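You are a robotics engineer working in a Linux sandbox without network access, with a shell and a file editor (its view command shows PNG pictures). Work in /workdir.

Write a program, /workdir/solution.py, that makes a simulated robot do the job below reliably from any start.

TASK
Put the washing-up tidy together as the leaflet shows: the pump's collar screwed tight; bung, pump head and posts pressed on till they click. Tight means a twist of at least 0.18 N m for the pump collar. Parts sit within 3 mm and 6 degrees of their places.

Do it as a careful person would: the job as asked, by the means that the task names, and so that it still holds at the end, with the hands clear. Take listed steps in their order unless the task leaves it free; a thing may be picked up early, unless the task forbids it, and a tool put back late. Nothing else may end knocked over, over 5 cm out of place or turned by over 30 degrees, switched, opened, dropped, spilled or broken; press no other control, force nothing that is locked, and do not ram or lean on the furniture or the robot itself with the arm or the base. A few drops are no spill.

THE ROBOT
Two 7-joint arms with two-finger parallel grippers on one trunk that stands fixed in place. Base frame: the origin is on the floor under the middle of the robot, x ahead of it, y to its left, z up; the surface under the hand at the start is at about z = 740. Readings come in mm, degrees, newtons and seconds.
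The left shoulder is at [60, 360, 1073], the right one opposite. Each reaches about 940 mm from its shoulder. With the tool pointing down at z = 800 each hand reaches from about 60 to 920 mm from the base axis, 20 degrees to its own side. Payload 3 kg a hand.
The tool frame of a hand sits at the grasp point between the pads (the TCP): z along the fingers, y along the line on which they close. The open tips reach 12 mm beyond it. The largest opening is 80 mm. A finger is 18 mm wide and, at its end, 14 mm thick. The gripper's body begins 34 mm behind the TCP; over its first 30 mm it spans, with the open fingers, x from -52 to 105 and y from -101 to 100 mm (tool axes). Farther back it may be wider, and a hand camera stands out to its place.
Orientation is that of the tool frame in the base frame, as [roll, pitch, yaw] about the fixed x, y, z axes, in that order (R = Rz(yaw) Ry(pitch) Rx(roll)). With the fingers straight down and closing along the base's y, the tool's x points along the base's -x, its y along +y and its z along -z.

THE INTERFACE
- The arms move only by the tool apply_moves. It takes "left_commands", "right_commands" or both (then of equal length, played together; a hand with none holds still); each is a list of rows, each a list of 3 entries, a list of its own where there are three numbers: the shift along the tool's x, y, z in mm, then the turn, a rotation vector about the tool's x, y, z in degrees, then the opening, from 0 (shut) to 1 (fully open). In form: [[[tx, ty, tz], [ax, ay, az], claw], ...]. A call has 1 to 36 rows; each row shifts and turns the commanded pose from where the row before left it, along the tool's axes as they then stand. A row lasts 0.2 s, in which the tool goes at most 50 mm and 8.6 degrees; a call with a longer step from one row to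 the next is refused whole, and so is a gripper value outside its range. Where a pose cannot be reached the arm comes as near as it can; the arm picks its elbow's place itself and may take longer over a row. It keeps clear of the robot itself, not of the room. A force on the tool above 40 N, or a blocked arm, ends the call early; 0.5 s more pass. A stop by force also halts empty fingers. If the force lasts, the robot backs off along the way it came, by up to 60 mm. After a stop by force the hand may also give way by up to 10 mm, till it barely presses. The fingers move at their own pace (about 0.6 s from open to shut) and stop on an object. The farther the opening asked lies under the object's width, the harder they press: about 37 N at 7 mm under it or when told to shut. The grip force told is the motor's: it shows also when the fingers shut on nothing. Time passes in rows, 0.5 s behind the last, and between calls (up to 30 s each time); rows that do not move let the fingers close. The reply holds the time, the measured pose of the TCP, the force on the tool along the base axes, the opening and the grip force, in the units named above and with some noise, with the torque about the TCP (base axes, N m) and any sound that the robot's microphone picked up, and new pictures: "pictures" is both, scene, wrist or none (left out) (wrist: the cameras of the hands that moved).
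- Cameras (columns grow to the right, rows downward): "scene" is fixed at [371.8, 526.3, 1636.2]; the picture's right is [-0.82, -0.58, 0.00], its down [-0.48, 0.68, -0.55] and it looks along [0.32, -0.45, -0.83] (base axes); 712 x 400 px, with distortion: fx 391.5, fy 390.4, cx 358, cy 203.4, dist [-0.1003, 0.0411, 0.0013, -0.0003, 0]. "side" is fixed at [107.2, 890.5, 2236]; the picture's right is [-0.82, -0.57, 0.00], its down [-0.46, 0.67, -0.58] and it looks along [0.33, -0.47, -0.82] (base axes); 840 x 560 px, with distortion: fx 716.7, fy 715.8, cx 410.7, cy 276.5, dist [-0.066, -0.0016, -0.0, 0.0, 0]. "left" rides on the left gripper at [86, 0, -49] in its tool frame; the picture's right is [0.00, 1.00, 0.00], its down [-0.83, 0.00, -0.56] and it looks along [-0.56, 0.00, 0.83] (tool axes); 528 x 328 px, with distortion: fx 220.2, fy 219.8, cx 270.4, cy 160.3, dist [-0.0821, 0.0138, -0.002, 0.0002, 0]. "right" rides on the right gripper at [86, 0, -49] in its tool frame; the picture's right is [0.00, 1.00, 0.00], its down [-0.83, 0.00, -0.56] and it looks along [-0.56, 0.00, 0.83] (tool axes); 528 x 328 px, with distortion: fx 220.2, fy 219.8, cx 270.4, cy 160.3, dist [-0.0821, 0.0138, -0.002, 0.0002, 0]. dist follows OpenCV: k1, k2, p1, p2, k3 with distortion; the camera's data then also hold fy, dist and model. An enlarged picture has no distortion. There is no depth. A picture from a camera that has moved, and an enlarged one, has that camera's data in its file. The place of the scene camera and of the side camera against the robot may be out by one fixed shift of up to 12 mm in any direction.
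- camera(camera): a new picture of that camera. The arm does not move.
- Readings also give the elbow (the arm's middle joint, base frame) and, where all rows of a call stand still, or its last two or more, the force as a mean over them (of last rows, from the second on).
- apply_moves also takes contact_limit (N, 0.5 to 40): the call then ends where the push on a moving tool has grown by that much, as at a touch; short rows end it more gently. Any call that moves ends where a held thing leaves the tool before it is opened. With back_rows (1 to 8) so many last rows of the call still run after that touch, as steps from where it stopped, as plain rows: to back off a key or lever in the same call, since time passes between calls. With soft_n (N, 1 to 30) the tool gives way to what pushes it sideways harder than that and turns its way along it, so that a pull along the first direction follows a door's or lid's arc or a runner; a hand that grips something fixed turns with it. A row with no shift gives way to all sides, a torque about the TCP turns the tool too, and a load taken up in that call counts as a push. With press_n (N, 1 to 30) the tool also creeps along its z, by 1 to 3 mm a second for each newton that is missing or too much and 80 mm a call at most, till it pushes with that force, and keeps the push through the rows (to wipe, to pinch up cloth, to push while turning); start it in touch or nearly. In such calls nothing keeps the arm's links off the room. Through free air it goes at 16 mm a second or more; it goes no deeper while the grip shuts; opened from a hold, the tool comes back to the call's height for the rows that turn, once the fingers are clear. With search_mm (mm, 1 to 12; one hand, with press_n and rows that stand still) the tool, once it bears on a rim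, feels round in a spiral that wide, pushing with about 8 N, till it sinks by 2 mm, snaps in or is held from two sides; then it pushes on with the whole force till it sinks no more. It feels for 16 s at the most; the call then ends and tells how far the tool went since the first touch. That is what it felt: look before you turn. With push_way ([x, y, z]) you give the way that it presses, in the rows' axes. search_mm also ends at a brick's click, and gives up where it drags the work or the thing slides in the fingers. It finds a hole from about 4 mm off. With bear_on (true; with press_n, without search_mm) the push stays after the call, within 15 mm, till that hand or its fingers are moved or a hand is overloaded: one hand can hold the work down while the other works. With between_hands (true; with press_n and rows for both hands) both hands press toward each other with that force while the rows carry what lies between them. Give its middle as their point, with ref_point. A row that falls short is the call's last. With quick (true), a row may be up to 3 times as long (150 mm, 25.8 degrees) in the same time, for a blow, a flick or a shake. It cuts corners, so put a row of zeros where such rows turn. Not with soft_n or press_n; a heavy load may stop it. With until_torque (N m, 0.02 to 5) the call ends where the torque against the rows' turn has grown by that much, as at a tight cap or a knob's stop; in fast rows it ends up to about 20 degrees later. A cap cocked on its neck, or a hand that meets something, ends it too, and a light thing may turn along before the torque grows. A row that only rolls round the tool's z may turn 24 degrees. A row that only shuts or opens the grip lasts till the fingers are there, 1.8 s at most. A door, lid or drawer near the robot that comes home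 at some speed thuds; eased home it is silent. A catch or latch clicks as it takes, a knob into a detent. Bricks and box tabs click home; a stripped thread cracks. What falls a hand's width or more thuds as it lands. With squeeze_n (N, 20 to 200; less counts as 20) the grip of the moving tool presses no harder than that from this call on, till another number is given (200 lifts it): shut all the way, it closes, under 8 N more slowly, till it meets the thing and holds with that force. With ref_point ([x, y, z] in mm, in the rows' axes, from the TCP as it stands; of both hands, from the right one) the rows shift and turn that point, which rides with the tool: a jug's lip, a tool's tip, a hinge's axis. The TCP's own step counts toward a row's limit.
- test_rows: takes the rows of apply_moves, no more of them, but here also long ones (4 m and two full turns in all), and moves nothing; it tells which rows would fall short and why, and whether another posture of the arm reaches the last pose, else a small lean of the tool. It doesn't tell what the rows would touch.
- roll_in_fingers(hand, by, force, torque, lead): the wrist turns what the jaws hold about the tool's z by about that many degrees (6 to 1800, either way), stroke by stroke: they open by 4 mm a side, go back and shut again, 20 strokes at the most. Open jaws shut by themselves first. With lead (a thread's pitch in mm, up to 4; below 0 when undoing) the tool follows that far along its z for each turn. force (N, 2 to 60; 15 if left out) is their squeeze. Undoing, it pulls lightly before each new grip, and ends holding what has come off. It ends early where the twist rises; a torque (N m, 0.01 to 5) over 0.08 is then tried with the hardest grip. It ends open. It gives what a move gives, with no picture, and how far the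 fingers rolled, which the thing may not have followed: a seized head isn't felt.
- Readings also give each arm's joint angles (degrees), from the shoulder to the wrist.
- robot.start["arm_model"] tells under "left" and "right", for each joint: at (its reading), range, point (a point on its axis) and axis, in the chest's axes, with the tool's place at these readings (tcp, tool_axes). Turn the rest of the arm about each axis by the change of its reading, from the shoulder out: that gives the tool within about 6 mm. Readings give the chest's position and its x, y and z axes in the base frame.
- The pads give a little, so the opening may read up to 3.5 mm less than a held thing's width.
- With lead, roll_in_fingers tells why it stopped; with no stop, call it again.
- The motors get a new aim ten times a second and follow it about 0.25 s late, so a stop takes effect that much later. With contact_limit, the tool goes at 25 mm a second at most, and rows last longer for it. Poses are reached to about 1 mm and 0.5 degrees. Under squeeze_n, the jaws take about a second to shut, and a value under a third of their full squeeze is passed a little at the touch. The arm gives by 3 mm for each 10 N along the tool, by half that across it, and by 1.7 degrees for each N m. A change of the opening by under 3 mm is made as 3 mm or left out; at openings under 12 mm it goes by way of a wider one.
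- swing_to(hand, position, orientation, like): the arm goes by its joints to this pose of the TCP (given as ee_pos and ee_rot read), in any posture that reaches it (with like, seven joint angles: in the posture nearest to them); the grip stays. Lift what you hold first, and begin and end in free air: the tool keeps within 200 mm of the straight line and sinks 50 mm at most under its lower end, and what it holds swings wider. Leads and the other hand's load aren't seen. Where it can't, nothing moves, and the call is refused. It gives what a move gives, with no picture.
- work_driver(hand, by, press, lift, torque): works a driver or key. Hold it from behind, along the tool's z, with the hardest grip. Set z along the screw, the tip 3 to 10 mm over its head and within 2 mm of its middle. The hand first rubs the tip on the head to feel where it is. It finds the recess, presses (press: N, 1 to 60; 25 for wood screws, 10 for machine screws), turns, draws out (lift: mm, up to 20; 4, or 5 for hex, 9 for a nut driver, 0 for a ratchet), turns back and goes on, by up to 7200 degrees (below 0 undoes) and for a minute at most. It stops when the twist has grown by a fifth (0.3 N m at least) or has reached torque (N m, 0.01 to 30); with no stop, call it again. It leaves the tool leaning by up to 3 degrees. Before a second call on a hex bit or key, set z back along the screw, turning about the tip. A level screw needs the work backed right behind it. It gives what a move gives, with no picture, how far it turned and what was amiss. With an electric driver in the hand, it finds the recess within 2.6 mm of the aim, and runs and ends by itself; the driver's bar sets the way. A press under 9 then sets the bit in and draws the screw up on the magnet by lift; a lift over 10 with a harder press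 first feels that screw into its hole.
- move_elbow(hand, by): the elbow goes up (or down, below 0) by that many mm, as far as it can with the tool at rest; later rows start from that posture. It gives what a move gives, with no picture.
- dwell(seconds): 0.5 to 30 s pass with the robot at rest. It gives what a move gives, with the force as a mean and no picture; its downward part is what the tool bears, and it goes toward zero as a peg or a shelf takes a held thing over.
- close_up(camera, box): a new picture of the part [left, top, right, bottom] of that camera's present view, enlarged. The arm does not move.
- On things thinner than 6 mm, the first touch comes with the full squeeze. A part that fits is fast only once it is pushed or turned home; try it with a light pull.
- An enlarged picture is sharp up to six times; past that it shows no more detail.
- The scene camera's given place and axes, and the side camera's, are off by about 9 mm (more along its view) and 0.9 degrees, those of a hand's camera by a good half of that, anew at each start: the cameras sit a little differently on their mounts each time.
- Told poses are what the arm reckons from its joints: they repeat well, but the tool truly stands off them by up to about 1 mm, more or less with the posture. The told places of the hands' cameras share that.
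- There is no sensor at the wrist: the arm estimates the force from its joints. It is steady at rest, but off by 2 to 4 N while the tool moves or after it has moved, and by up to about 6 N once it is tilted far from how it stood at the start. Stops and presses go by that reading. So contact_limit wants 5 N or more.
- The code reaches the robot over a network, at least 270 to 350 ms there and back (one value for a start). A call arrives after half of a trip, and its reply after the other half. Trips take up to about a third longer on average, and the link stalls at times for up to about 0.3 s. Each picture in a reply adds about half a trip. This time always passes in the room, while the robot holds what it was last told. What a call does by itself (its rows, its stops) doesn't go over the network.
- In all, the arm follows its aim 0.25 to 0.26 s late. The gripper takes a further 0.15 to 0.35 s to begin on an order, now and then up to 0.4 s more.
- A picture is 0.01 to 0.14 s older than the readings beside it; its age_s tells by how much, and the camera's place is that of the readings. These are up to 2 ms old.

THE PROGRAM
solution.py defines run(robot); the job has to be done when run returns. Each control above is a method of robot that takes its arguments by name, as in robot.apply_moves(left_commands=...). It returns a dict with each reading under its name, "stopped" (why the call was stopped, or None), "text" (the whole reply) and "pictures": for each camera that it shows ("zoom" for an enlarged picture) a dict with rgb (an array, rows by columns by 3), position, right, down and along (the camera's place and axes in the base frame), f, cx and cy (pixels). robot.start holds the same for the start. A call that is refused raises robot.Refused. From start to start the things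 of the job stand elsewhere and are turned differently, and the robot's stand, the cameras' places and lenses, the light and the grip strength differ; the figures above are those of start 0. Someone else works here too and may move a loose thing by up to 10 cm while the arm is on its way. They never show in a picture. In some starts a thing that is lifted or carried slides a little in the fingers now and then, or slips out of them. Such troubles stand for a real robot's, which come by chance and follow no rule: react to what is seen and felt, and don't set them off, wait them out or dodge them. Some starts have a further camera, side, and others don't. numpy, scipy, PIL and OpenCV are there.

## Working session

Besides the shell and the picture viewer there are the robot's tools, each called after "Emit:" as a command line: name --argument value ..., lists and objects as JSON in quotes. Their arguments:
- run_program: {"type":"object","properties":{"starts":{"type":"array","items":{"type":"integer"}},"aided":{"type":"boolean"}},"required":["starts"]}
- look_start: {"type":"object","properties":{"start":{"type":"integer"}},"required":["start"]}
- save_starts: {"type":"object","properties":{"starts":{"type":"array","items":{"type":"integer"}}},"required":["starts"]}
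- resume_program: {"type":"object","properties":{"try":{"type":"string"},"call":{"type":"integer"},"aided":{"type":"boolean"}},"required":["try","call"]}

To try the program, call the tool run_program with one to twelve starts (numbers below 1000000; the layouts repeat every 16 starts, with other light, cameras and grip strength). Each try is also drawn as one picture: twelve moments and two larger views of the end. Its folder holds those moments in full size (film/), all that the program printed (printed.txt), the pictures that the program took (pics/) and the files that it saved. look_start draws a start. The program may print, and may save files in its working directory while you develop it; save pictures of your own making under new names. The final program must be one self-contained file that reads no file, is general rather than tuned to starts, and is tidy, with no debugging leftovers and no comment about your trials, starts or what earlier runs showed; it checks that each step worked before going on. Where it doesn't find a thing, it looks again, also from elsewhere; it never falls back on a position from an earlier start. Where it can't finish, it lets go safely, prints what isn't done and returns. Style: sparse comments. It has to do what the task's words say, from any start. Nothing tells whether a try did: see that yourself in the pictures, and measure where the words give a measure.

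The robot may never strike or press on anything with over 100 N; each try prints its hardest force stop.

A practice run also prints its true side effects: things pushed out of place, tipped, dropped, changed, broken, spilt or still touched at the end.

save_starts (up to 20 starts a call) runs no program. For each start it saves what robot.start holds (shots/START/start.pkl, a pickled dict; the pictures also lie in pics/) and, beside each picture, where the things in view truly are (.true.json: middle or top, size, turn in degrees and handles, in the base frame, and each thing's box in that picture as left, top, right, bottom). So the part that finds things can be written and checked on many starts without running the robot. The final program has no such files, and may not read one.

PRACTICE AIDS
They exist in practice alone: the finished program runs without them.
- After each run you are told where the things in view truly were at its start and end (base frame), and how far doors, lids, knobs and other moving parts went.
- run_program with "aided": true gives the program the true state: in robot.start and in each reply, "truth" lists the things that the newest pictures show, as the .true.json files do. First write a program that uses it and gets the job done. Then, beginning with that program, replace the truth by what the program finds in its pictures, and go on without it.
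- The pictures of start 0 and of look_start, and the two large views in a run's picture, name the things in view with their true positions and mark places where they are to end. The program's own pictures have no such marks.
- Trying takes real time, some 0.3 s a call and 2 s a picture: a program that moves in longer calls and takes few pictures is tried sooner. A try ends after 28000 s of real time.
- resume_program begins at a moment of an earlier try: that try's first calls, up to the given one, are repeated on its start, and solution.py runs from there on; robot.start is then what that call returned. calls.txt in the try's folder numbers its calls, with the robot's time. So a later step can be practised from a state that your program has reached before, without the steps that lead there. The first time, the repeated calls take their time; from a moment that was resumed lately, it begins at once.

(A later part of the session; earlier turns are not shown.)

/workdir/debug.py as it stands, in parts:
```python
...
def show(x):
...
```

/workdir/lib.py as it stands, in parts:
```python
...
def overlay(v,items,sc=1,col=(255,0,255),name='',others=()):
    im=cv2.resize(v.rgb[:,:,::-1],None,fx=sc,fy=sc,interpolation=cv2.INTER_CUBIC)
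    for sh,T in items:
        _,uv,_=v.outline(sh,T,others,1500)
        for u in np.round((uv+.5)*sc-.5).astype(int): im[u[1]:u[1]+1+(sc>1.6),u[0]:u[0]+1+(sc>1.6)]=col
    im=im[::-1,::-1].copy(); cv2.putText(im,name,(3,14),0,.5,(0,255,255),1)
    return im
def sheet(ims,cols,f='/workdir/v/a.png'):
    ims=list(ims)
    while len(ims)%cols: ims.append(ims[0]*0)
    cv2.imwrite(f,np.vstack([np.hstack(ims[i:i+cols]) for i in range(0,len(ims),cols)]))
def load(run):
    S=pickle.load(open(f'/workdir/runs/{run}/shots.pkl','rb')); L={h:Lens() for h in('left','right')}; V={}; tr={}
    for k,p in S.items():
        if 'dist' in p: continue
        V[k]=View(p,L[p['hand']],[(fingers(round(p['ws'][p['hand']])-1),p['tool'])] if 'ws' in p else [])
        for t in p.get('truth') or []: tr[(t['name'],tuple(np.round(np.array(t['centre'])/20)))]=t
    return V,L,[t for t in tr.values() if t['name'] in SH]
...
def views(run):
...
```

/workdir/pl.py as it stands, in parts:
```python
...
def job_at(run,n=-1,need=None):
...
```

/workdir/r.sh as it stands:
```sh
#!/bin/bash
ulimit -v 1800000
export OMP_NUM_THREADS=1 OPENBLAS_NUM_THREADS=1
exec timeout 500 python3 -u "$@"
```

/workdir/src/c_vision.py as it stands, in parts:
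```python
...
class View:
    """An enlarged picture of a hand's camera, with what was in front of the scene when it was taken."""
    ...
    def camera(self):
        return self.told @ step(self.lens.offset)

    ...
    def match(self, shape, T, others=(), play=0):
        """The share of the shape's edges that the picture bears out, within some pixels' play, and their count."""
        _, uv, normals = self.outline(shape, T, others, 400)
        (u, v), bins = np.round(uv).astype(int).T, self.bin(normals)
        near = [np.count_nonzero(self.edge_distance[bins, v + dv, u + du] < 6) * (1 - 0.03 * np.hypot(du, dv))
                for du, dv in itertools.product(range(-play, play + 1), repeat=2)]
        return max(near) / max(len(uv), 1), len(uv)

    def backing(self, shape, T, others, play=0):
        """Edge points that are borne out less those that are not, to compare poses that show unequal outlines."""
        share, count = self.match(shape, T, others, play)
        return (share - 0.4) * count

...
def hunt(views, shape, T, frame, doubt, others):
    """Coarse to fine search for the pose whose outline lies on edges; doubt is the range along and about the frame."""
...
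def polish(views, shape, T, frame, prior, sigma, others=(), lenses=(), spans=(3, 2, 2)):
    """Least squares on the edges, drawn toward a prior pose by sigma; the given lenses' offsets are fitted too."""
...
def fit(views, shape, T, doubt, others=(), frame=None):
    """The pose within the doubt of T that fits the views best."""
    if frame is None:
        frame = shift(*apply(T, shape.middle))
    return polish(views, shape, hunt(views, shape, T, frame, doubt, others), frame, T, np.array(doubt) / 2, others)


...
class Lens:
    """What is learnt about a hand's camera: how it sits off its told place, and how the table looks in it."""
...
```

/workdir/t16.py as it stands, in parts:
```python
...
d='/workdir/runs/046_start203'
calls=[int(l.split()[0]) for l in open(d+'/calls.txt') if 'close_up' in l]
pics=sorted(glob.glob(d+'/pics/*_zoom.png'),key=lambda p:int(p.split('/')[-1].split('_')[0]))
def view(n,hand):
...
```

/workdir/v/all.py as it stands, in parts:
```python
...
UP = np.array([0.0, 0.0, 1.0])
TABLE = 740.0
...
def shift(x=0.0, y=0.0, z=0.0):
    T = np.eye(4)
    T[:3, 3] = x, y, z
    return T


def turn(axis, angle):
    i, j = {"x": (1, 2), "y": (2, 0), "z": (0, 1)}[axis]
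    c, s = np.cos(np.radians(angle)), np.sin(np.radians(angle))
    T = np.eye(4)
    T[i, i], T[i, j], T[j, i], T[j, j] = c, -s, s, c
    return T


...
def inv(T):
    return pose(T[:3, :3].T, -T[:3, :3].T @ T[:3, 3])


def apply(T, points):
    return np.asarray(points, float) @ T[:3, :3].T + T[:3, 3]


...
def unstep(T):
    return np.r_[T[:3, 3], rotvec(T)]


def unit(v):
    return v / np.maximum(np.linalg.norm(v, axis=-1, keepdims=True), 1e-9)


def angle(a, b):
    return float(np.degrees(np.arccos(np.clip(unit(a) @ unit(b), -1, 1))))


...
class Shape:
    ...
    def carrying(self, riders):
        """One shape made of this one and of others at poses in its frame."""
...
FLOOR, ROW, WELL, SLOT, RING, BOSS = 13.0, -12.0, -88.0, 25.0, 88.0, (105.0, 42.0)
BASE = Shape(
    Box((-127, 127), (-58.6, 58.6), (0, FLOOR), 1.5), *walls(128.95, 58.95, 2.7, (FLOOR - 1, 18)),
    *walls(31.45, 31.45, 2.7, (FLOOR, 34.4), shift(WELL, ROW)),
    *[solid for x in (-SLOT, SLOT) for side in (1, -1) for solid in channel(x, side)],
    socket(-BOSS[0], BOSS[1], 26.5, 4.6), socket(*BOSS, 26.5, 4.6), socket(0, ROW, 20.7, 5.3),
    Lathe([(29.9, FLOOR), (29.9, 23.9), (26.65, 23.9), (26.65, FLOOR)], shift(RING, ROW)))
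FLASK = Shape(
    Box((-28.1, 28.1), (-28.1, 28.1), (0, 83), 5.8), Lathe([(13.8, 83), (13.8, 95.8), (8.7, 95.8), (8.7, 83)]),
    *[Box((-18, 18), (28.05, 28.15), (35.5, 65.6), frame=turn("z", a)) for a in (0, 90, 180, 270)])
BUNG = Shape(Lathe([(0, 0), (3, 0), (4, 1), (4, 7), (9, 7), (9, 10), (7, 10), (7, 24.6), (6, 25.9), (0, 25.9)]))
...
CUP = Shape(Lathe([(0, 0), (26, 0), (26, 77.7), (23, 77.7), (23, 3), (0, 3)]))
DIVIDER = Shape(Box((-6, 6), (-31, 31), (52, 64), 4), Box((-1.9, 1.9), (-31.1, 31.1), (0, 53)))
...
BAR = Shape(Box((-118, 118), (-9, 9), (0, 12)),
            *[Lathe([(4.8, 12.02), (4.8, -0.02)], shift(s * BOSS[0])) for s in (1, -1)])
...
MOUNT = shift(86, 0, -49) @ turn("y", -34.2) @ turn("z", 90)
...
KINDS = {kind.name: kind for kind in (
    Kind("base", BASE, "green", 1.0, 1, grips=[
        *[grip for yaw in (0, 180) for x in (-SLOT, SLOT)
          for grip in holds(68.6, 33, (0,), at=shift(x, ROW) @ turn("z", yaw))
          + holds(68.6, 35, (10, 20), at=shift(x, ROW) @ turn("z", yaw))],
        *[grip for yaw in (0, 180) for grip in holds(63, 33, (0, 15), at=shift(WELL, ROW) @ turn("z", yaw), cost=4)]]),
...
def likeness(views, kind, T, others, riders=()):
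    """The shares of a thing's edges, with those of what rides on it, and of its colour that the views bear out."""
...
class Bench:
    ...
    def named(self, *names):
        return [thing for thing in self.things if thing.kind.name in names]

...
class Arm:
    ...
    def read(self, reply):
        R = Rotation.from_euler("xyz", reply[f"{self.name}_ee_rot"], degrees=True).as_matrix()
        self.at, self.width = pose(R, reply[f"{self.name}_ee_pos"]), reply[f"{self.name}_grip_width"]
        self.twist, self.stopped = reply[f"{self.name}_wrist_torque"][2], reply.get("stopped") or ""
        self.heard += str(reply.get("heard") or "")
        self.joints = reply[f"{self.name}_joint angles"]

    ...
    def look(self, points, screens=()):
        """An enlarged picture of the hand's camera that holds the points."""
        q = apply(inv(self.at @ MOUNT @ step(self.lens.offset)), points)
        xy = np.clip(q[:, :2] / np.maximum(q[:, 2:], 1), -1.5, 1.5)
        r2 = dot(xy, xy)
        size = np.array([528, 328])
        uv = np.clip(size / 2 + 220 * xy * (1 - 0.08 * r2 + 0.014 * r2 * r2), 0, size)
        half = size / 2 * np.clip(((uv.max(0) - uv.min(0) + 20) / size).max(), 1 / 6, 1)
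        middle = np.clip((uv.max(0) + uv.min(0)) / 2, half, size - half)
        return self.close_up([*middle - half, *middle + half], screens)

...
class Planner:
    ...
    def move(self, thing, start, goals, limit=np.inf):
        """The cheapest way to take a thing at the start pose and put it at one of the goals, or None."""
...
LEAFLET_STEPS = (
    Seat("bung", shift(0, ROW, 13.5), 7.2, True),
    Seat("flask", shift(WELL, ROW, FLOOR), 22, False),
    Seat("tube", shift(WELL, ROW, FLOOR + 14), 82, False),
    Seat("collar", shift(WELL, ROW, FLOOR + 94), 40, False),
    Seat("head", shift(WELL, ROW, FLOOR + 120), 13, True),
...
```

View /workdir/v/a.png

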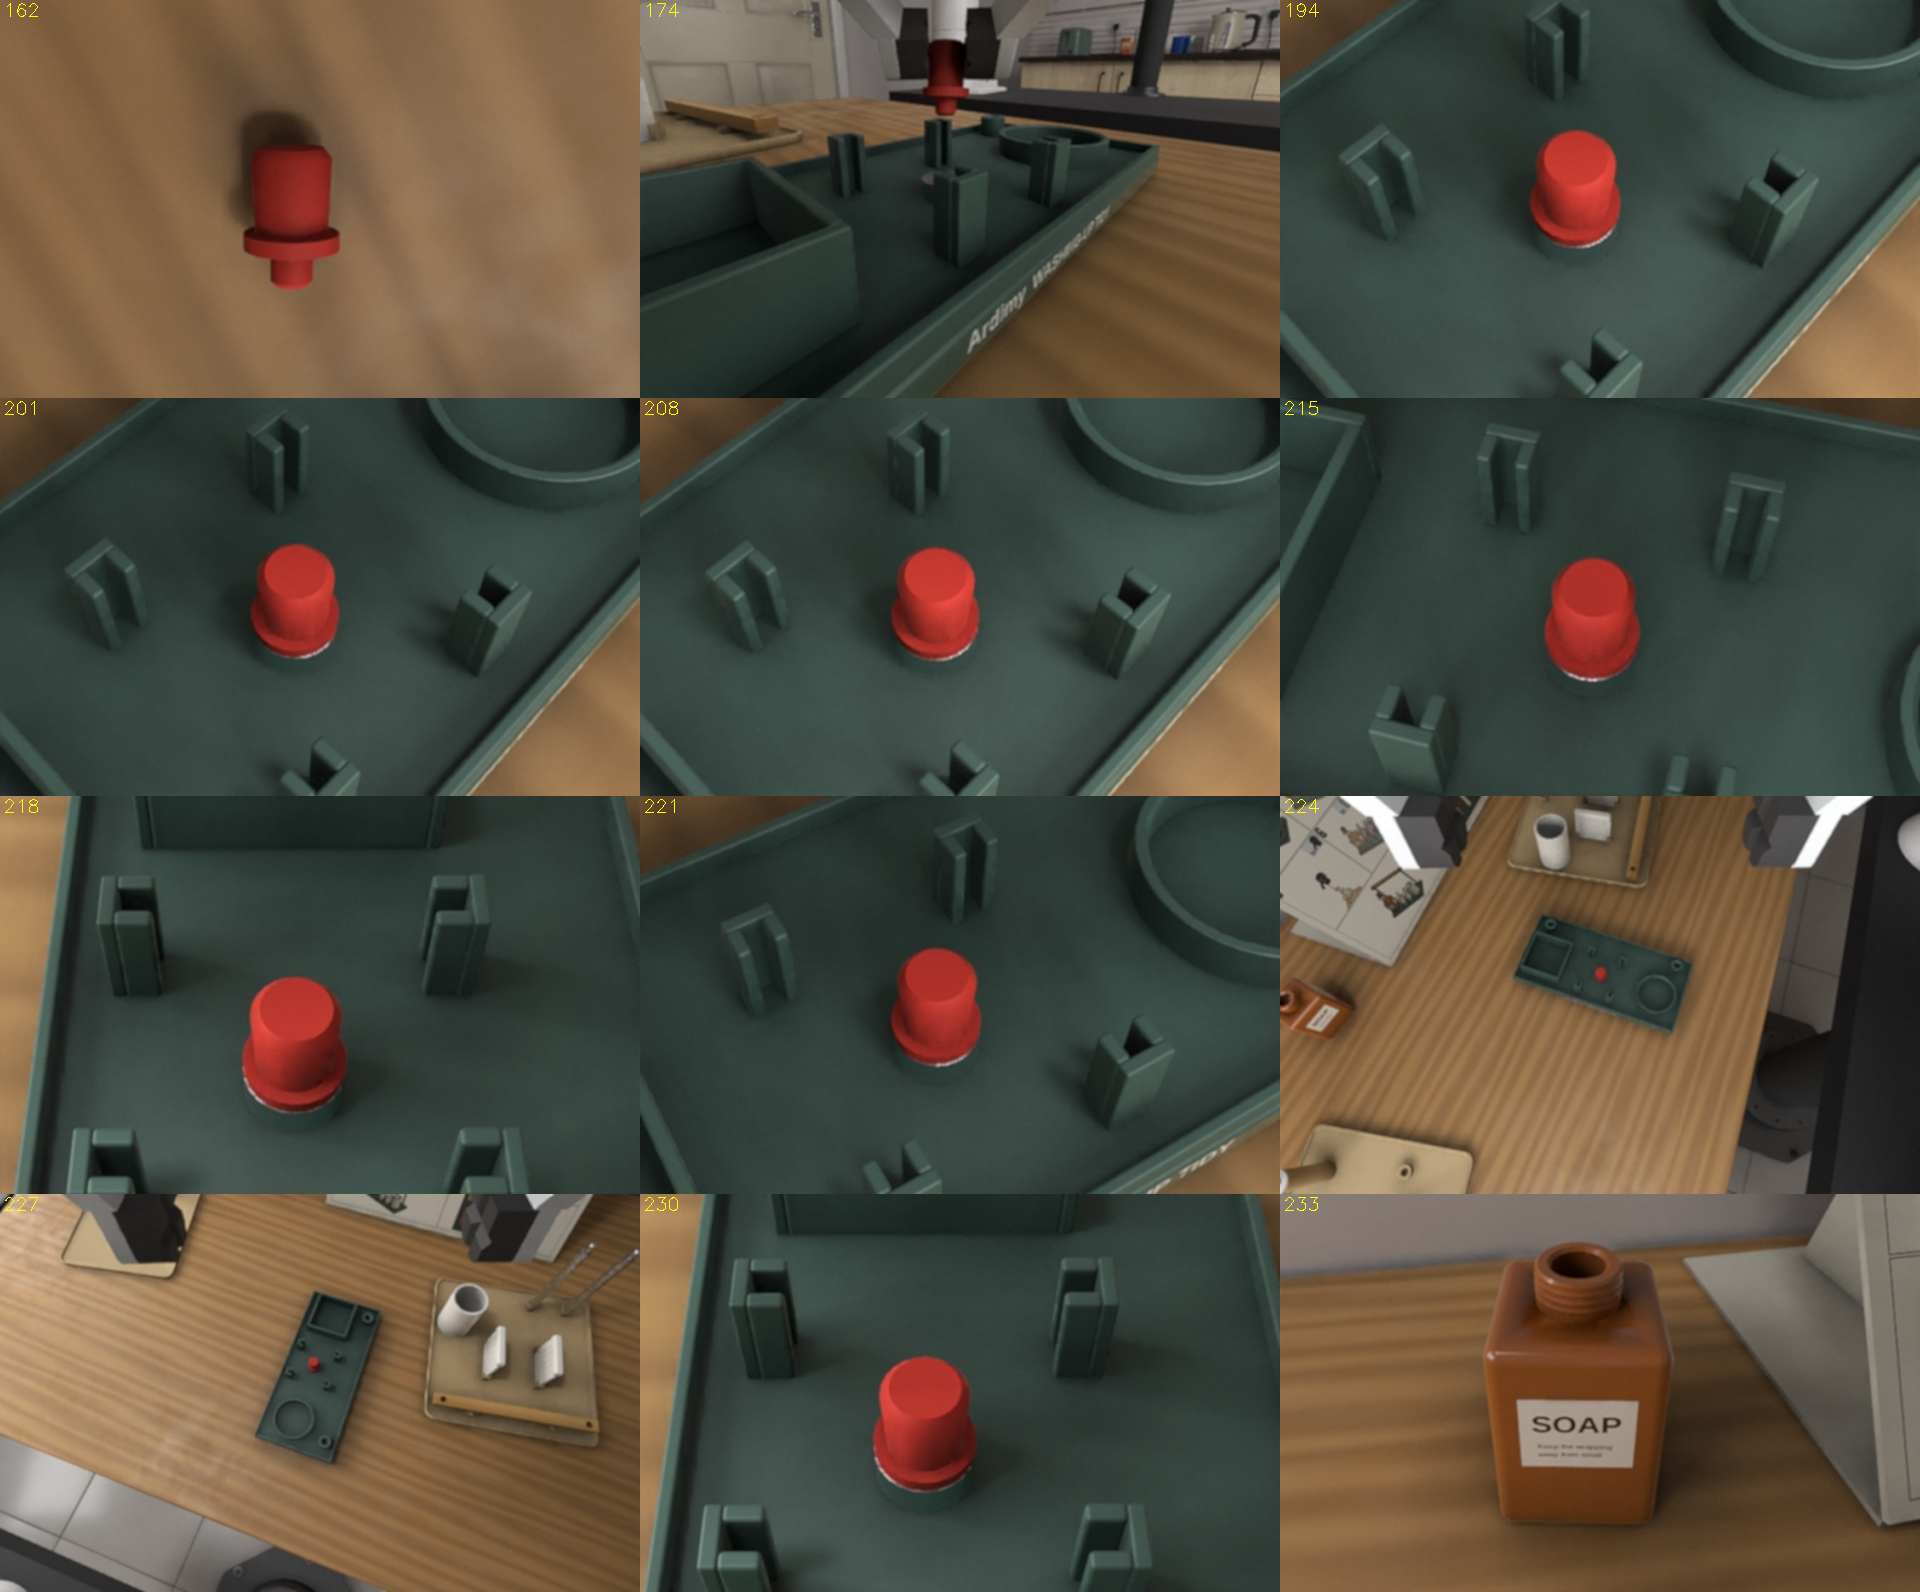

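```bash
cd /workdir && cat pl.py | head -60; cat ed.py; ls -d runs/*/views.pkl | tail -60 | tr '\n' ' '; cat runs/050_start214/pics/$(ls runs/050_start214/pics | grep zoom.json | tail -1)
```

```text
from lib import *
import types,sys
exec(open('debug.py').read().split('def show')[1].join(['def show','']).split('def err')[0])
def job_at(run,n=-1,need=None):
    f=open(glob.glob(f'/workdir/runs/{run}*')[0]+'/views.pkl','rb'); ds=[]
    while True:
        try: d=pickle.load(f); d.pop('jpg'); ds.append(d)
        except EOFError: break
    d=ds[n if n<0 else n-1]
    if need: d=[d for d in ds if any(k==need for k,T in d['things'])][-1]
    job=Job(types.SimpleNamespace(start=pickle.load(open('shots/0/start.pkl','rb'))))
    job.bench.things=[Thing(KINDS[k],T) for k,T in d['things']]; job.bench.sides=np.array([[-1,0,340],[1,0,-1100],[0,1,-600],[0,-1,-520.]]); job.base=job.bench.named('base')[0]
    return job
def why(job,thing,poses,grips,cloud):
    P=job.planner
    for arm in job.arms:
        for grip,width,cost in grips:
            tools=(np.array(poses)[:,None]@thing.kind.twins@grip).reshape(-1,4,4); op=opening_for(width); st=P.strains(arm,tools,op); s0=arm.strain(tools)
            if not np.isfinite(s0).any(): continue
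            k=np.argmin(np.where(np.isfinite(st),st,1e3+s0)); T=tools[k]; g=job.bench.ground(T[:3,3])
            print(arm.name,'pitch %.0f'%angle(grip[:3,2],-UP),show(T),'strain %.1f/%.1f'%(s0[k],st[k]),'low f %.1f p %.1f w %.0f'%(lowest(fingers(op),T)-g,lowest(PALM,T)-g,arm.posture(T)[0][2]-g),'clear',np.array([clearance(*b,cloud) for b in arm.bodies(T,op)]),'crowd %.1f'%P.crowding(arm,T,op,cloud))
if __name__=='__main__':
    for run in sys.argv[1:]:
        job=job_at(run,need='bung'); b=job.bench.named('bung')[0]; print(run,show(b))
        why(job,b,[b.pose],b.kind.grips,job.bench.cloud())
def sub(p,*pairs):
    p='/workdir/'+(p if p.endswith('.py') else __import__('glob').glob('/workdir/src/'+p+'_*.py')[0][9:])
    s=open(p).read()
    for a,b in zip(pairs[::2],pairs[1::2]):
        assert s.count(a)==1,(s.count(a),a)
        s=s.replace(a,b)
    open(p,'w').write(s)
def between(p,a,b,new):
    p='/workdir/'+(p if p.endswith('.py') else __import__('glob').glob('/workdir/src/'+p+'_*.py')[0][9:])
    s=open(p).read(); assert s.count(a)==1,(s.count(a),a); i=s.index(a); j=s.index(b,i) if b else len(s)
    open(p,'w').write(s[:i]+new+s[j:])
runs/016_start18/views.pkl runs/016_start19/views.pkl runs/022_start16/views.pkl runs/022_start20/views.pkl runs/022_start21/views.pkl runs/022_start22/views.pkl runs/022_start23/views.pkl runs/022_start25/views.pkl runs/025_start26/views.pkl runs/025_start27/views.pkl runs/033_start28/views.pkl runs/033_start29/views.pkl runs/034_start28/views.pkl runs/034_start30/views.pkl runs/034_start31/views.pkl runs/034_start48/views.pkl runs/034_start53/views.pkl runs/034_start54/views.pkl runs/038_start20/views.pkl runs/038_start26/views.pkl runs/038_start27/views.pkl runs/039_start20/views.pkl runs/039_start23/views.pkl runs/039_start27/views.pkl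 runs/040_start18/views.pkl runs/040_start20/views.pkl runs/040_start27/views.pkl runs/041_start19/views.pkl runs/041_start21/views.pkl runs/041_start24/views.pkl runs/043_start64/views.pkl runs/043_start65/views.pkl runs/043_start66/views.pkl runs/043_start67/views.pkl runs/043_start68/views.pkl runs/043_start69/views.pkl runs/043_start70/views.pkl runs/043_start71/views.pkl runs/044_start72/views.pkl runs/044_start73/views.pkl runs/044_start74/views.pkl runs/044_start75/views.pkl runs/044_start76/views.pkl runs/044_start77/views.pkl runs/044_start78/views.pkl runs/044_start79/views.pkl runs/047_start203/views.pkl runs/048_start203/views.pkl runs/048_start204/views.pkl runs/048_start206/views.pkl runs/049_start107/views.pkl runs/049_start82/views.pkl runs/049_start88/views.pkl runs/049_start89/views.pkl runs/049_start90/views.pkl runs/049_start91/views.pkl runs/049_start92/views.pkl runs/049_start93/views.pkl runs/049_start94/views.pkl runs/049_start95/views.pkl {"position": [436.6, -51.1, 1066.9], "right": [-0.7595, 0.6505, 0.0005], "down": [0.5337, 0.6227, 0.5722], "along": [0.3718, 0.4349, -0.8201], "f": 290.4, "cx": 275.2, "cy": 184.3, "age_s": 0.127}
```

```bash
cd /workdir && cat > bs.py <<'E'
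from lib import *
import re,sys
BESIDE=[shift(5.25*s,0,23.6)@turn("y",-s*lean)@shift(1.9*s,0,-23.6/np.cos(np.radians(lean))) for s in (1,-1) for lean in (6,12,18,24)]
def test(v,base,x,others,T0=None):
    goal=base@shift(x,ROW,FLOOR); start=goal
    T=hunt([v],DIVIDER,start,start,[1.2,1.2,9,3,3,3],others)
    T=polish([v],DIVIDER,T,start,start,np.array([.4,.4,3,1.5,1.5,2]),others)
    e,c=likeness([v],KINDS['divider'],T,others)
    rs=[fit([v],DIVIDER,goal@B,[1,3,1,1,3,3],others) for B in BESIDE]
    bk=[v.backing(DIVIDER,r,others) for r in rs]; k=int(np.argmax(bk))
    eye=unit(apply(inv(goal),v.camera[:3,3])-[0,0,32])
    return e,c,v.backing(DIVIDER,T,others),bk[k],k,eye,T,rs[k]
if __name__=='__main__':
  for run in sorted(glob.glob('runs/04[3489]*/log.txt')):
    r=run.split('/')[1]
    L=open(run).read()
    hs=re.findall(r'height = (\S+) divider',L)
    if not hs: continue
    V,_=views(r); seen=0; prev=0
    for n,v in V.items():
        th=v.d['things']; b=[T for k,T in th if k=='base']
        if not b or v.d['load']: continue
        b=b[0]
        ins=[(i,apply(inv(b),T[:3,3])) for i,(k,T) in enumerate(th) if k=='divider']
        ins=[(i,p) for i,p in ins if abs(abs(p[0])-25)<4 and abs(p[1]-ROW)<4 and abs(p[2]-FLOOR)<4]
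        if len(ins)>prev:
            i,p=max(ins,key=lambda a:a[1][0]); v.lens.offset=v.d['offset']
            others=[(KINDS[k].shape,T) for j,(k,T) in enumerate(th) if j!=i]
            t0=time.time(); e,c,a,bb,k,eye,T,R=test(v,b,25*np.sign(p[0]),others)
            print(r,n,'e %.2f seat %.0f rival %.0f (%d) lead %.0f eye'%(e,a,bb,k,a-bb),eye,'%.1fs'%(time.time()-t0))
        prev=len(ins)
E
./r.sh bs.py
```

```text
043_start64 72 e 0.87 seat 57 rival 28 (1) lead 29 eye [ 0.74 -0.02  0.67] 0.4s
043_start64 75 e 0.91 seat 36 rival 35 (5) lead 1 eye [0.12 0.01 0.99] 0.3s
043_start65 77 e 0.89 seat 34 rival 54 (5) lead -20 eye [ 0.08 -0.    1.  ] 0.3s
043_start65 84 e 0.88 seat 61 rival 9 (1) lead 52 eye [0.42 0.   0.91] 0.3s
043_start66 68 e 0.83 seat 53 rival 27 (5) lead 26 eye [0.73 0.01 0.68] 0.4s
043_start66 71 e 0.89 seat 32 rival 42 (4) lead -11 eye [0.02 0.05 1.  ] 0.3s
043_start67 84 e 0.92 seat 50 rival 34 (5) lead 17 eye [ 0.1  -0.01  1.  ] 0.3s
043_start67 87 e 0.89 seat 62 rival 19 (4) lead 43 eye [ 0.37 -0.01  0.93] 0.3s
043_start68 68 e 0.78 seat 47 rival 18 (5) lead 29 eye [0.72 0.01 0.69] 0.4s
043_start68 71 e 0.88 seat 34 rival 54 (5) lead -20 eye [0.01 0.03 1.  ] 0.3s
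043_start69 68 e 0.83 seat 44 rival 45 (6) lead -2 eye [0.14 0.01 0.99] 0.3s
043_start69 79 e 0.91 seat 65 rival 31 (5) lead 34 eye [0.41 0.03 0.91] 0.3s
043_start70 68 e 0.61 seat 26 rival 12 (2) lead 14 eye [ 0.77 -0.    0.64] 0.4s
043_start70 71 e 0.71 seat 22 rival 20 (6) lead 2 eye [0.11 0.01 0.99] 0.3s
043_start71 70 e 0.74 seat 33 rival 20 (4) lead 13 eye [ 0.11 -0.02  0.99] 0.3s
043_start71 73 e 0.77 seat 36 rival 14 (6) lead 21 eye [ 0.11 -0.02  0.99] 0.3s
048_start203 67 e 0.16 seat -33 rival -30 (5) lead -4 eye [0.85 0.15 0.5 ] 0.4s
048_start203 74 e 0.85 seat 54 rival 31 (4) lead 23 eye [0.77 0.01 0.64] 0.4s
048_start203 76 e 0.34 seat -4 rival -12 (4) lead 8 eye [-0.02  1.    0.  ] 0.4s
048_start203 84 e 0.89 seat 32 rival 32 (0) lead 1 eye [0.02 0.02 1.  ] 0.3s
048_start204 69 e 0.15 seat -29 rival -31 (5) lead 3 eye [0.82 0.14 0.56] 0.4s
048_start204 77 e 0.71 seat 38 rival 12 (4) lead 27 eye [ 0.73 -0.01  0.69] 0.4s
048_start204 79 e 0.38 seat -0 rival -15 (1) lead 14 eye [-0.17 -0.4   0.9 ] 0.3s
048_start204 86 e 0.69 seat 37 rival 32 (4) lead 5 eye [ 0.49 -0.02  0.87] 0.3s
048_start206 67 e 0.09 seat -43 rival -38 (6) lead -6 eye [ 0.85 -0.13  0.51] 0.4s
048_start206 74 e 0.74 seat 42 rival 4 (5) lead 38 eye [0.75 0.01 0.66] 0.4s
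048_start206 76 e 0.25 seat -20 rival 2 (0) lead -22 eye [-0.18 -0.42  0.89] 0.3s
048_start206 83 e 0.68 seat 36 rival -2 (4) lead 39 eye [0.52 0.02 0.86] 0.3s
049_start107 71 e 0.82 seat 51 rival 27 (4) lead 24 eye [ 0.74 -0.04  0.67] 0.4s
049_start107 75 e 0.79 seat 51 rival 5 (4) lead 46 eye [0.02 0.86 0.51] 0.3s
049_start92 68 e 0.71 seat 39 rival 6 (2) lead 33 eye [0.74 0.02 0.68] 0.4s
049_start92 71 e 0.92 seat 36 rival 55 (5) lead -19 eye [ 0.12 -0.01  0.99] 0.3s
049_start94 73 e 0.47 seat 11 rival 5 (5) lead 5 eye [ 0.73 -0.    0.68] 0.4s
049_start94 77 e 0.75 seat 26 rival 24 (5) lead 3 eye [0.14 0.01 0.99] 0.3s
```

```bash
cd /workdir && cat > dv.py <<'E'
from pl import *
K=KINDS['divider']; full=list(K.grips)
def desc(g):
    grip,w,c=g; cam=apply(grip,[86,0,-49]); return 'w%d z%.0f y%.0f pitch %.0f cam %.0f %.0f'%(w,grip[2,3],grip[1,3],angle(grip[:3,2],-UP),np.hypot(*cam[:2]),cam[2])
for run in sys.argv[1:]:
    f=open(glob.glob(f'/workdir/runs/{run}*')[0]+'/views.pkl','rb'); ds=[]
    while True:
        try: d=pickle.load(f); d.pop('jpg'); ds.append(d)
        except EOFError: break
    ns=[i for i,d in enumerate(ds) if d['load']=='divider' and ds[i-1]['load']!='divider']
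    for slot,n in zip((5,6),(ns[0],ns[-1])):
        job=job_at(run,n); seat=LEAFLET_STEPS[slot]
        loose=[t for t in job.bench.named('divider') if np.linalg.norm(t.middle-job.base.middle)>100]
        res=[]
        for g in full:
            K.grips=[g]
            ms=[job.planner.move(t,t.pose,[job.goal(seat)]) for t in loose]; ms=[m for m in ms if m]
            if ms: m=min(ms,key=lambda m:m.cost); res.append((m.cost,m.arm.name[0]+' '+desc(g)))
        K.grips=full
        print(run,slot,show(job.base.pose),' | '.join('%.1f %s'%r for r in sorted(res)[:4]))
E
./r.sh dv.py 043_start64 043_start65 043_start66 043_start67 043_start68 043_start69 043_start70 043_start71 049_start92 049_start94 049_start107
```

```text
043_start64 5 <487.3 -98.7 740.0 t0.0 y-90.1> 6.8 r w62 z55 y0 pitch 20 cam 98 72 | 16.1 r w62 z66 y0 pitch 20 cam 98 83
043_start64 6 <487.8 -98.4 740.0 t0.0 y-90.3> 19.2 r w62 z56 y0 pitch 39 cam 26 148
043_start65 5 <529.4 81.9 740.0 t0.0 y119.8> 
043_start65 6 <533.2 83.4 740.0 t0.0 y117.6> 16.3 r w62 z56 y0 pitch 58 cam 7 155
043_start66 5 <549.7 99.1 740.0 t0.0 y165.0> 9.8 r w62 z55 y0 pitch 20 cam 98 72 | 19.2 r w62 z66 y0 pitch 20 cam 98 83
043_start66 6 <549.2 98.9 740.0 t0.0 y164.8> 16.5 r w62 z56 y0 pitch 39 cam 26 148 | 21.5 l w11 z59 y18 pitch 30 cam 32 144 | 23.9 l w11 z59 y18 pitch 45 cam 8 154 | 31.7 r w11 z59 y-18 pitch 30 cam 117 58
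043_start67 5 <489.7 0.8 740.0 t0.0 y89.9> 
043_start67 6 <490.1 0.9 740.0 t0.0 y89.9> 12.9 r w62 z56 y0 pitch 58 cam 7 155
043_start68 5 <530.9 159.7 740.0 t0.0 y-179.8> 10.7 r w62 z55 y0 pitch 20 cam 98 72 | 19.3 r w62 z66 y0 pitch 20 cam 98 83
043_start68 6 <529.9 159.3 740.0 t0.0 y-179.7> 17.2 r w62 z56 y0 pitch 39 cam 26 148 | 21.6 l w11 z59 y18 pitch 30 cam 32 144 | 22.7 l w11 z59 y18 pitch 45 cam 8 154 | 24.6 l w11 z59 y-18 pitch 30 cam 117 58
043_start69 5 <548.8 160.6 740.0 t0.0 y150.0> 11.3 r w62 z56 y0 pitch 39 cam 26 148 | 11.6 r w62 z55 y0 pitch 20 cam 98 72 | 20.4 r w62 z56 y0 pitch 58 cam 7 155 | 21.2 r w62 z66 y0 pitch 20 cam 98 83Traceback (most recent call last):
  File "/workdir/dv.py", line 12, in <module>
    job=job_at(run,n); seat=LEAFLET_STEPS[slot]
  File "/workdir/pl.py", line 12, in job_at
    job.bench.things=[Thing(KINDS[k],T) for k,T in d['things']]; job.bench.sides=np.array([[-1,0,340],[1,0,-1100],[0,1,-600],[0,-1,-520.]]); job.base=job.bench.named('base')[0]
                                                                                                                                                      ~~~~~~~~~~~~~~~~~~~~~~~^^^
IndexError: list index out of range
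```

```bash
cd /workdir && cat > fv.py <<'E'
from lib import *
def final_views(run):
    d=glob.glob(f'/workdir/runs/{run}*')[0]
    calls=[int(l.split()[0]) for l in open(d+'/calls.txt') if 'close_up' in l]
    pics=sorted(glob.glob(d+'/pics/*_zoom.png'),key=lambda p:int(p.split('/')[-1].split('_')[0]))
    def get(n,lens):
        p=pics[calls.index(n)]; j=json.load(open(p[:-4]+'.json')); j['rgb']=cv2.imread(p)[:,:,::-1]
        return View(j,lens,[])
    return get
E
cat > t1.py <<'E'
from fv import *
from bs import BESIDE,test
get=final_views('050_start214'); R,L=Lens(),Lens()
B=shift(548,79,TABLE)@turn('z',180)
for n in (396,407,410,422,432,443,552,557):
    v=get(n,R); tool=v.told@inv(MOUNT); print(n,tool[:3,3],'z',tool[:3,2],'tilt %.0f'%angle(tool[:3,2],-UP))
ims=[]
for n in (422,432,443,552,557):
    R=Lens(); R.wood=np.float32([.28,.44,4.5]); v=get(n,R)
    oth=[(DIVIDER,B@shift(25,ROW,FLOOR))] if n>440 else []
    whole=BASE.carrying([(BUNG,shift(0,ROW,13.5)),(DIVIDER,shift(-25,ROW,FLOOR))])
    b=fit([v],whole,B,[9,9,6,1,1,2],oth); print(n,b[:3,3],v.match(whole,b,oth))
    others=[(whole,b)]
    if n>440:
        if n>500: others+=[(CUP,b@shift(RING,ROW,FLOOR)),(BAR,b@shift(0,BOSS[1],163)),(FLASK,b@shift(WELL,ROW,FLOOR))]
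        e,c,a,bb,k,eye,T,Rv=test(v,b,25,others); print('  e %.2f seat %.0f rival %.0f (%d)'%(e,a,bb,k),eye,unstep(inv(b@shift(25,ROW,FLOOR))@Rv))
        ims+=[overlay(v,[(DIVIDER,T)],1.2,others=others,name=str(n)),overlay(v,[(DIVIDER,Rv)],1.2,others=others)]
    else:
        tool=v.told@inv(MOUNT)
        T0=shift(*tool[:3,3])@turn('z',180)@shift(z=-56)
        T=fit([v],DIVIDER,T0,[8,5,6,3,8,3]); print('  div in base',unstep(inv(b@shift(25,ROW,FLOOR))@T),'top',apply(inv(b@shift(25,ROW,FLOOR))@T,[0,0,58]),'in tool',apply(inv(tool)@T,[0,0,58]))
        ims+=[overlay(v,[(DIVIDER,T)],1.2,name=str(n))]
sheet(ims,3)
E
./r.sh t1.py; grep -h "sight = .*divider" runs/043_start6*/log.txt | head -20 | cut -c1-200; grep -h "inspect.*divider" runs/04[39]_start*/log.txt | cut -c1-220 | head -60
```

```text
396 [572.38  91.09 856.31] z [ 0.35 -0.   -0.94] tilt 20
407 [549.08  91.74 871.6 ] z [ 0.35 -0.01 -0.94] tilt 20
410 [ 656.89 -183.69  855.67] z [ 0.09 -0.62 -0.78] tilt 39
422 [512.45  91.97 856.6 ] z [ 0.62 -0.   -0.79] tilt 38
432 [511.    92.87 847.74] z [ 0.7  -0.   -0.71] tilt 45
443 [460.43  91.34 864.58] z [ 0.72  0.   -0.7 ] tilt 46
552 [ 602.51  143.2  1017.88] z [-0.01 -0.01 -1.  ] tilt 1
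557 [ 492.91   14.69 1018.96] z [ 0.01  0.01 -1.  ] tilt 1
422 [554.49  75.01 732.82] (np.float64(0.5644171779141104), 163)
  div in base [13.33 -5.19 55.25 -0.08 -5.97 -0.09] top [  7.3   -5.1  112.93] in tool [ 8.8  -0.44  4.28]
432 [555.41  75.41 739.05] (np.float64(0.5146198830409356), 171)
  div in base [13.66 -5.28 38.75  0.02 -4.33 -0.49] top [ 9.27 -5.29 96.58] in tool [7.83 0.01 6.52]
443 [554.26  74.64 736.78] (np.float64(0.4673913043478261), 92)
  e 0.46 seat 7 rival 12 (6) [ 0.24 -0.01  0.97] [-14.27  -1.2    0.48   0.06  16.6    0.07]
552 [547.51  82.38 738.64] (np.float64(0.41414141414141414), 396)
  e 0.68 seat 23 rival 34 (6) [-0.41 -0.35  0.85] [-14.8   -0.73   0.65  -0.03  18.3    0.09]
557 [542.06  79.87 739.29] (np.float64(0.3619791666666667), 384)
  e 0.24 seat -5 rival 24 (6) [0.25 0.43 0.87] [-14.02   0.26   0.36   0.12  17.07  -1.1 ]
 342  720       sight = True divider<729.4 -200.0 745.0 t0.0 y-98.6> truth-est [0.6 0.1 0.6] tilt 0 dyaw 0.6 
 367  761       sight = True divider<717.9 -279.8 745.0 t0.0 y81.5> truth-est [0.1 0.8 0.6] tilt 0 dyaw 0.5 
 356  755       sight = True divider<683.4 -235.2 745.0 t0.0 y-85.3> truth-est [0.6 5.2 0.6] tilt 0 dyaw 3.3 
 374  790       sight = True divider<478.6 -213.3 741.9 t86.2 y119.3> truth-est [-0.2 -1.5  0. ] tilt 85 dyaw 0.7 
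 377  801       sight = True divider<694.8 -310.6 745.0 t0.0 y-82.1> truth-est [0.2 1.6 0.6] tilt 0 dyaw 0.1 
 403  850       sight = False divider<478.6 -213.3 741.9 t86.2 y119.3> truth-est [-0.2 -1.5  0. ] tilt 85 dyaw 0.7 
 412  870       sight = True divider<478.7 -217.0 742.6 t85.7 y-77.5> truth-est [-0.3  2.2 -1. ] tilt 85 dyaw 17.5 
 331  699       sight = True divider<637.2 -153.6 745.0 t0.0 y-97.9> truth-est [-0.2 -1.4  0.6] tilt 0 dyaw -0.1 
 358  755       sight = True divider<627.5 -233.8 745.0 t0.0 y-97.5> truth-est [-0.5 -0.2  0.6] tilt 0 dyaw -0.5 
 418  912       sight = True divider<747.5 -354.7 744.9 t0.0 y84.7> truth-est [-0.5 -1.3  0.7] tilt 0 dyaw -0.7 
 436  948       sight = True divider<618.7 -149.0 742.0 t85.7 y-26.7> truth-est [-0.8 -1.3 -0.3] tilt 85 dyaw -3.3 
 439  958       sight = True divider<739.7 -435.3 745.0 t0.0 y84.3> truth-est [-0.7  0.3  0.6] tilt 0 dyaw -0.3 
 465 1007       sight = True divider<619.2 -149.4 742.0 t85.7 y-27.3> truth-est [-1.1 -0.6 -0.3] tilt 85 dyaw -2.7 
 322  690       sight = True divider<614.4 -103.7 745.0 t0.0 y90.4> truth-est [ 0.5 -0.3  0.6] tilt 0 dyaw -0.4 
 349  746       sight = True divider<615.2 -184.8 745.0 t0.0 y-89.7> truth-est [0.8 0.8 0.6] tilt 0 dyaw -0.3 
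 318  648       sight = True divider<685.4 -249.5 745.0 t0.0 y92.7> truth-est [0.6 0.6 0.6] tilt 0 dyaw 0.3 
 343  697       sight = True divider<689.1 -329.6 745.0 t0.0 y-87.3> truth-est [0.9 0.6 0.6] tilt 0 dyaw 0.3 
 367  749       sight = True divider<606.2 -65.6 742.7 t84.7 y-70.0> truth-est [-1.1  1.3 -1.5] tilt 85 dyaw 13.0 
 354  740     inspect = v71 divider<475.3 -72.1 799.1 t1.0 y-89.8> held [-1.6  0.  -1.7  0.2  1.   0.3] m 0.81 truth-est [-0.2 -1.4  2.5] tilt 0 dyaw -0.2 
 380  788     inspect = v74 divider<475.6 -122.4 801.1 t0.1 y-89.8> held [-1.1  0.1 -0.5 -0.  -0.  -0. ] m 0.89 truth-est [-0.5 -0.6  1.5] tilt 0 dyaw -0.2 
 369  782       inspect = v73 divider<479.4 -211.7 765.8 t83.5 y130.7> held [-7.1 -0.8 -2.1  0.3  2.1  0.9] m 0.78 truth-est [-0.3 -1.5  1.7] tilt 86 dyaw 25.3 
 390  827     inspect = v76 divider<552.7 65.6 800.3 t0.1 y-60.3> held [ 0.3 -0.  -0.3  0.  -0.1 -0. ] m 0.78 truth-est [-0.6  1.3  1.3] tilt 0 dyaw 0.3 
 424  894     inspect = v82 divider<531.8 109.9 800.6 t0.6 y-61.5> held [ 0.6 -0.6 -0.8 -0.8  0.4  1. ] m 0.93 truth-est [-0.2  1.1 -1. ] tilt 1 dyaw 0.5 
 433  907     inspect = v83 divider<530.4 114.7 777.0 t3.6 y-62.3> held [-2.8 -1.1 -3.2 -0.8  3.7  1.1] m 0.99 truth-est [0.8 0.1 0.7] tilt 1 dyaw 0.3 
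 343  724     inspect = v67 divider<575.4 103.6 801.3 t0.2 y165.2> held [ 0.5 -0.1 -0.5  0.  -0.1  0.2] m 0.88 truth-est [-0.6  0.3  1.3] tilt 0 dyaw -0.2 
 370  780     inspect = v70 divider<528.9 117.9 801.8 t0.4 y-15.2> held [ 0.1  1.4  0.4  0.5 -0.1  0.2] m 0.62 truth-est [-0.8 -0.7 -0.2] tilt 0 dyaw 0.2 
 431  939       inspect = v80 divider<618.1 -150.1 773.4 t85.8 y-32.3> held [ 0.1  0.6  0.5  0.2 -0.1  0. ] m 0.88 truth-est [-0.1 -0.1  1.3] tilt 86 dyaw -4.7 
 452  985     inspect = v83 divider<501.5 -24.3 800.3 t0.1 y89.7> held [-0.3 -0.1 -0.4 -0.1  0.  -0.1] m 0.92 truth-est [-0.5  0.3  1.3] tilt 1 dyaw 0.3 
 478 1033     inspect = v86 divider<502.5 25.1 801.3 t0.2 y-90.2> held [ 0.1  0.1 -0.   0.1 -0.  -0.2] m 0.93 truth-est [-0.5  0.8 -0.7] tilt 1 dyaw 0.2 
 334  713     inspect = v67 divider<555.9 170.8 799.8 t1.3 y0.2> held [ 0.8 -0.3 -1.  -0.1 -1.3 -0.2] m 0.83 truth-est [0.8 0.  1.8] tilt 0 dyaw -0.2 
 361  769     inspect = v70 divider<504.6 171.4 801.4 t0.2 y0.3> held [-0.1 -0.1 -0.2 -0.2  0.2  0.1] m 0.95 truth-est [0.4 0.5 1.2] tilt 0 dyaw -0.3 
 330  673     inspect = v67 divider<576.8 158.2 797.8 t0.4 y150.0> held [ 0.7  0.5 -2.9  0.3 -0.5  0.2] m 0.97 truth-est [-0.  -0.2  0.8] tilt 0 dyaw -0.0 
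 379  772     inspect = v73 divider<532.6 182.7 800.0 t1.2 y-29.2> held [-0.4 -0.7 -0.  -0.9  0.7  1.1] m 0.86 truth-est [ 0.7  1.  -2.4] tilt 2 dyaw 0.2 
 388  784     inspect = v74 divider<533.5 183.4 779.5 t0.2 y-30.0> held [-0.2 -0.6  0.1 -0.9  0.6  1.1] m 0.85 truth-est [ 0.4  0.7 -1.9] tilt 2 dyaw 0.0 
 425  827     inspect = v75 divider<533.9 182.4 780.2 t0.2 y-30.4> held [-1.4 -0.6  0.1 -0.8  1.1  1.1] m 0.78 truth-est [ 0.1  0.5 -1.6] tilt 1 dyaw 0.4 
 496  938     inspect = v78 divider<534.9 183.5 798.9 t1.0 y-30.6> held [ 1.2 -0.3 -1.8 -0.4  0.3  0.5] m 0.99 truth-est [-0.3 -0.4 -0.3] tilt 2 dyaw -0.4 
 337  708     inspect = v67 divider<578.1 105.4 801.7 t0.0 y165.1> held [-0.5 -0.2  0.1 -0.1 -0.  -0. ] m 0.78 truth-est [-1.1  0.6 -0.1] tilt 0 dyaw -0.1 
 362  756     inspect = v70 divider<530.2 116.9 800.8 t0.7 y-14.2> held [ 0.1 -1.6 -1.4 -0.9 -0.3  0.4] m 0.76 truth-est [-0.2 -0.3  1.8] tilt 0 dyaw 0.2 
 341  722     inspect = v69 divider<553.3 62.9 801.0 t0.3 y119.9> held [ 0.1 -0.2 -0.7 -0.   0.2 -0. ] m 0.88 truth-est [-0.1 -0.9  1.6] tilt 0 dyaw 0.1 
 367  771     inspect = v72 divider<528.0 106.6 801.5 t0.2 y-59.9> held [-0.2  0.1 -0.1  0.1 -0.  -0.1] m 0.95 truth-est [ 0.1 -0.5  0.1] tilt 0 dyaw -0.1 
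 354  763     inspect = v70 divider<484.5 86.8 800.5 t0.2 y-104.5> held [-0.7  0.2 -1.3  0.   0.1  0. ] m 0.85 truth-est [-0.5 -0.7  2.1] tilt 0 dyaw -0.5 
 384  828     inspect = v74 divider<472.9 40.3 801.5 t0.2 y-105.6> held [-0.2 -0.1 -0.2  0.   0.  -0.4] m 0.81 truth-est [ 0.2 -0.3  1.1] tilt 1 dyaw 0.6 
 328  734     inspect = v67 divider<577.0 112.1 800.1 t0.3 y-179.8> held [-0.8 -0.1 -0.7 -0.   0.2 -0. ] m 0.82 truth-est [-0.9  0.   1.5] tilt 0 dyaw 0.8 
 357  797     inspect = v70 divider<526.4 112.9 800.2 t0.1 y179.4> held [-0.3 -0.1 -0.4 -0.1 -0.1 -0.1] m 0.93 truth-est [-0.4  0.   0.4] tilt 0 dyaw 0.6 
 351  750     inspect = v72 divider<499.5 -30.5 797.4 t1.9 y-0.1> held [-4.1 -0.6 -3.2 -0.1  1.8  0.2] m 0.81 truth-est [2.5 0.5 4.2] tilt 0 dyaw 0.1 
 381  818     inspect = v76 divider<552.2 -32.2 798.6 t0.6 y179.5> held [ 0.4  0.4 -2.2  0.1  0.5 -0. ] m 0.70 truth-est [1.1 0.1 3. ] tilt 0 dyaw 0.5 
```

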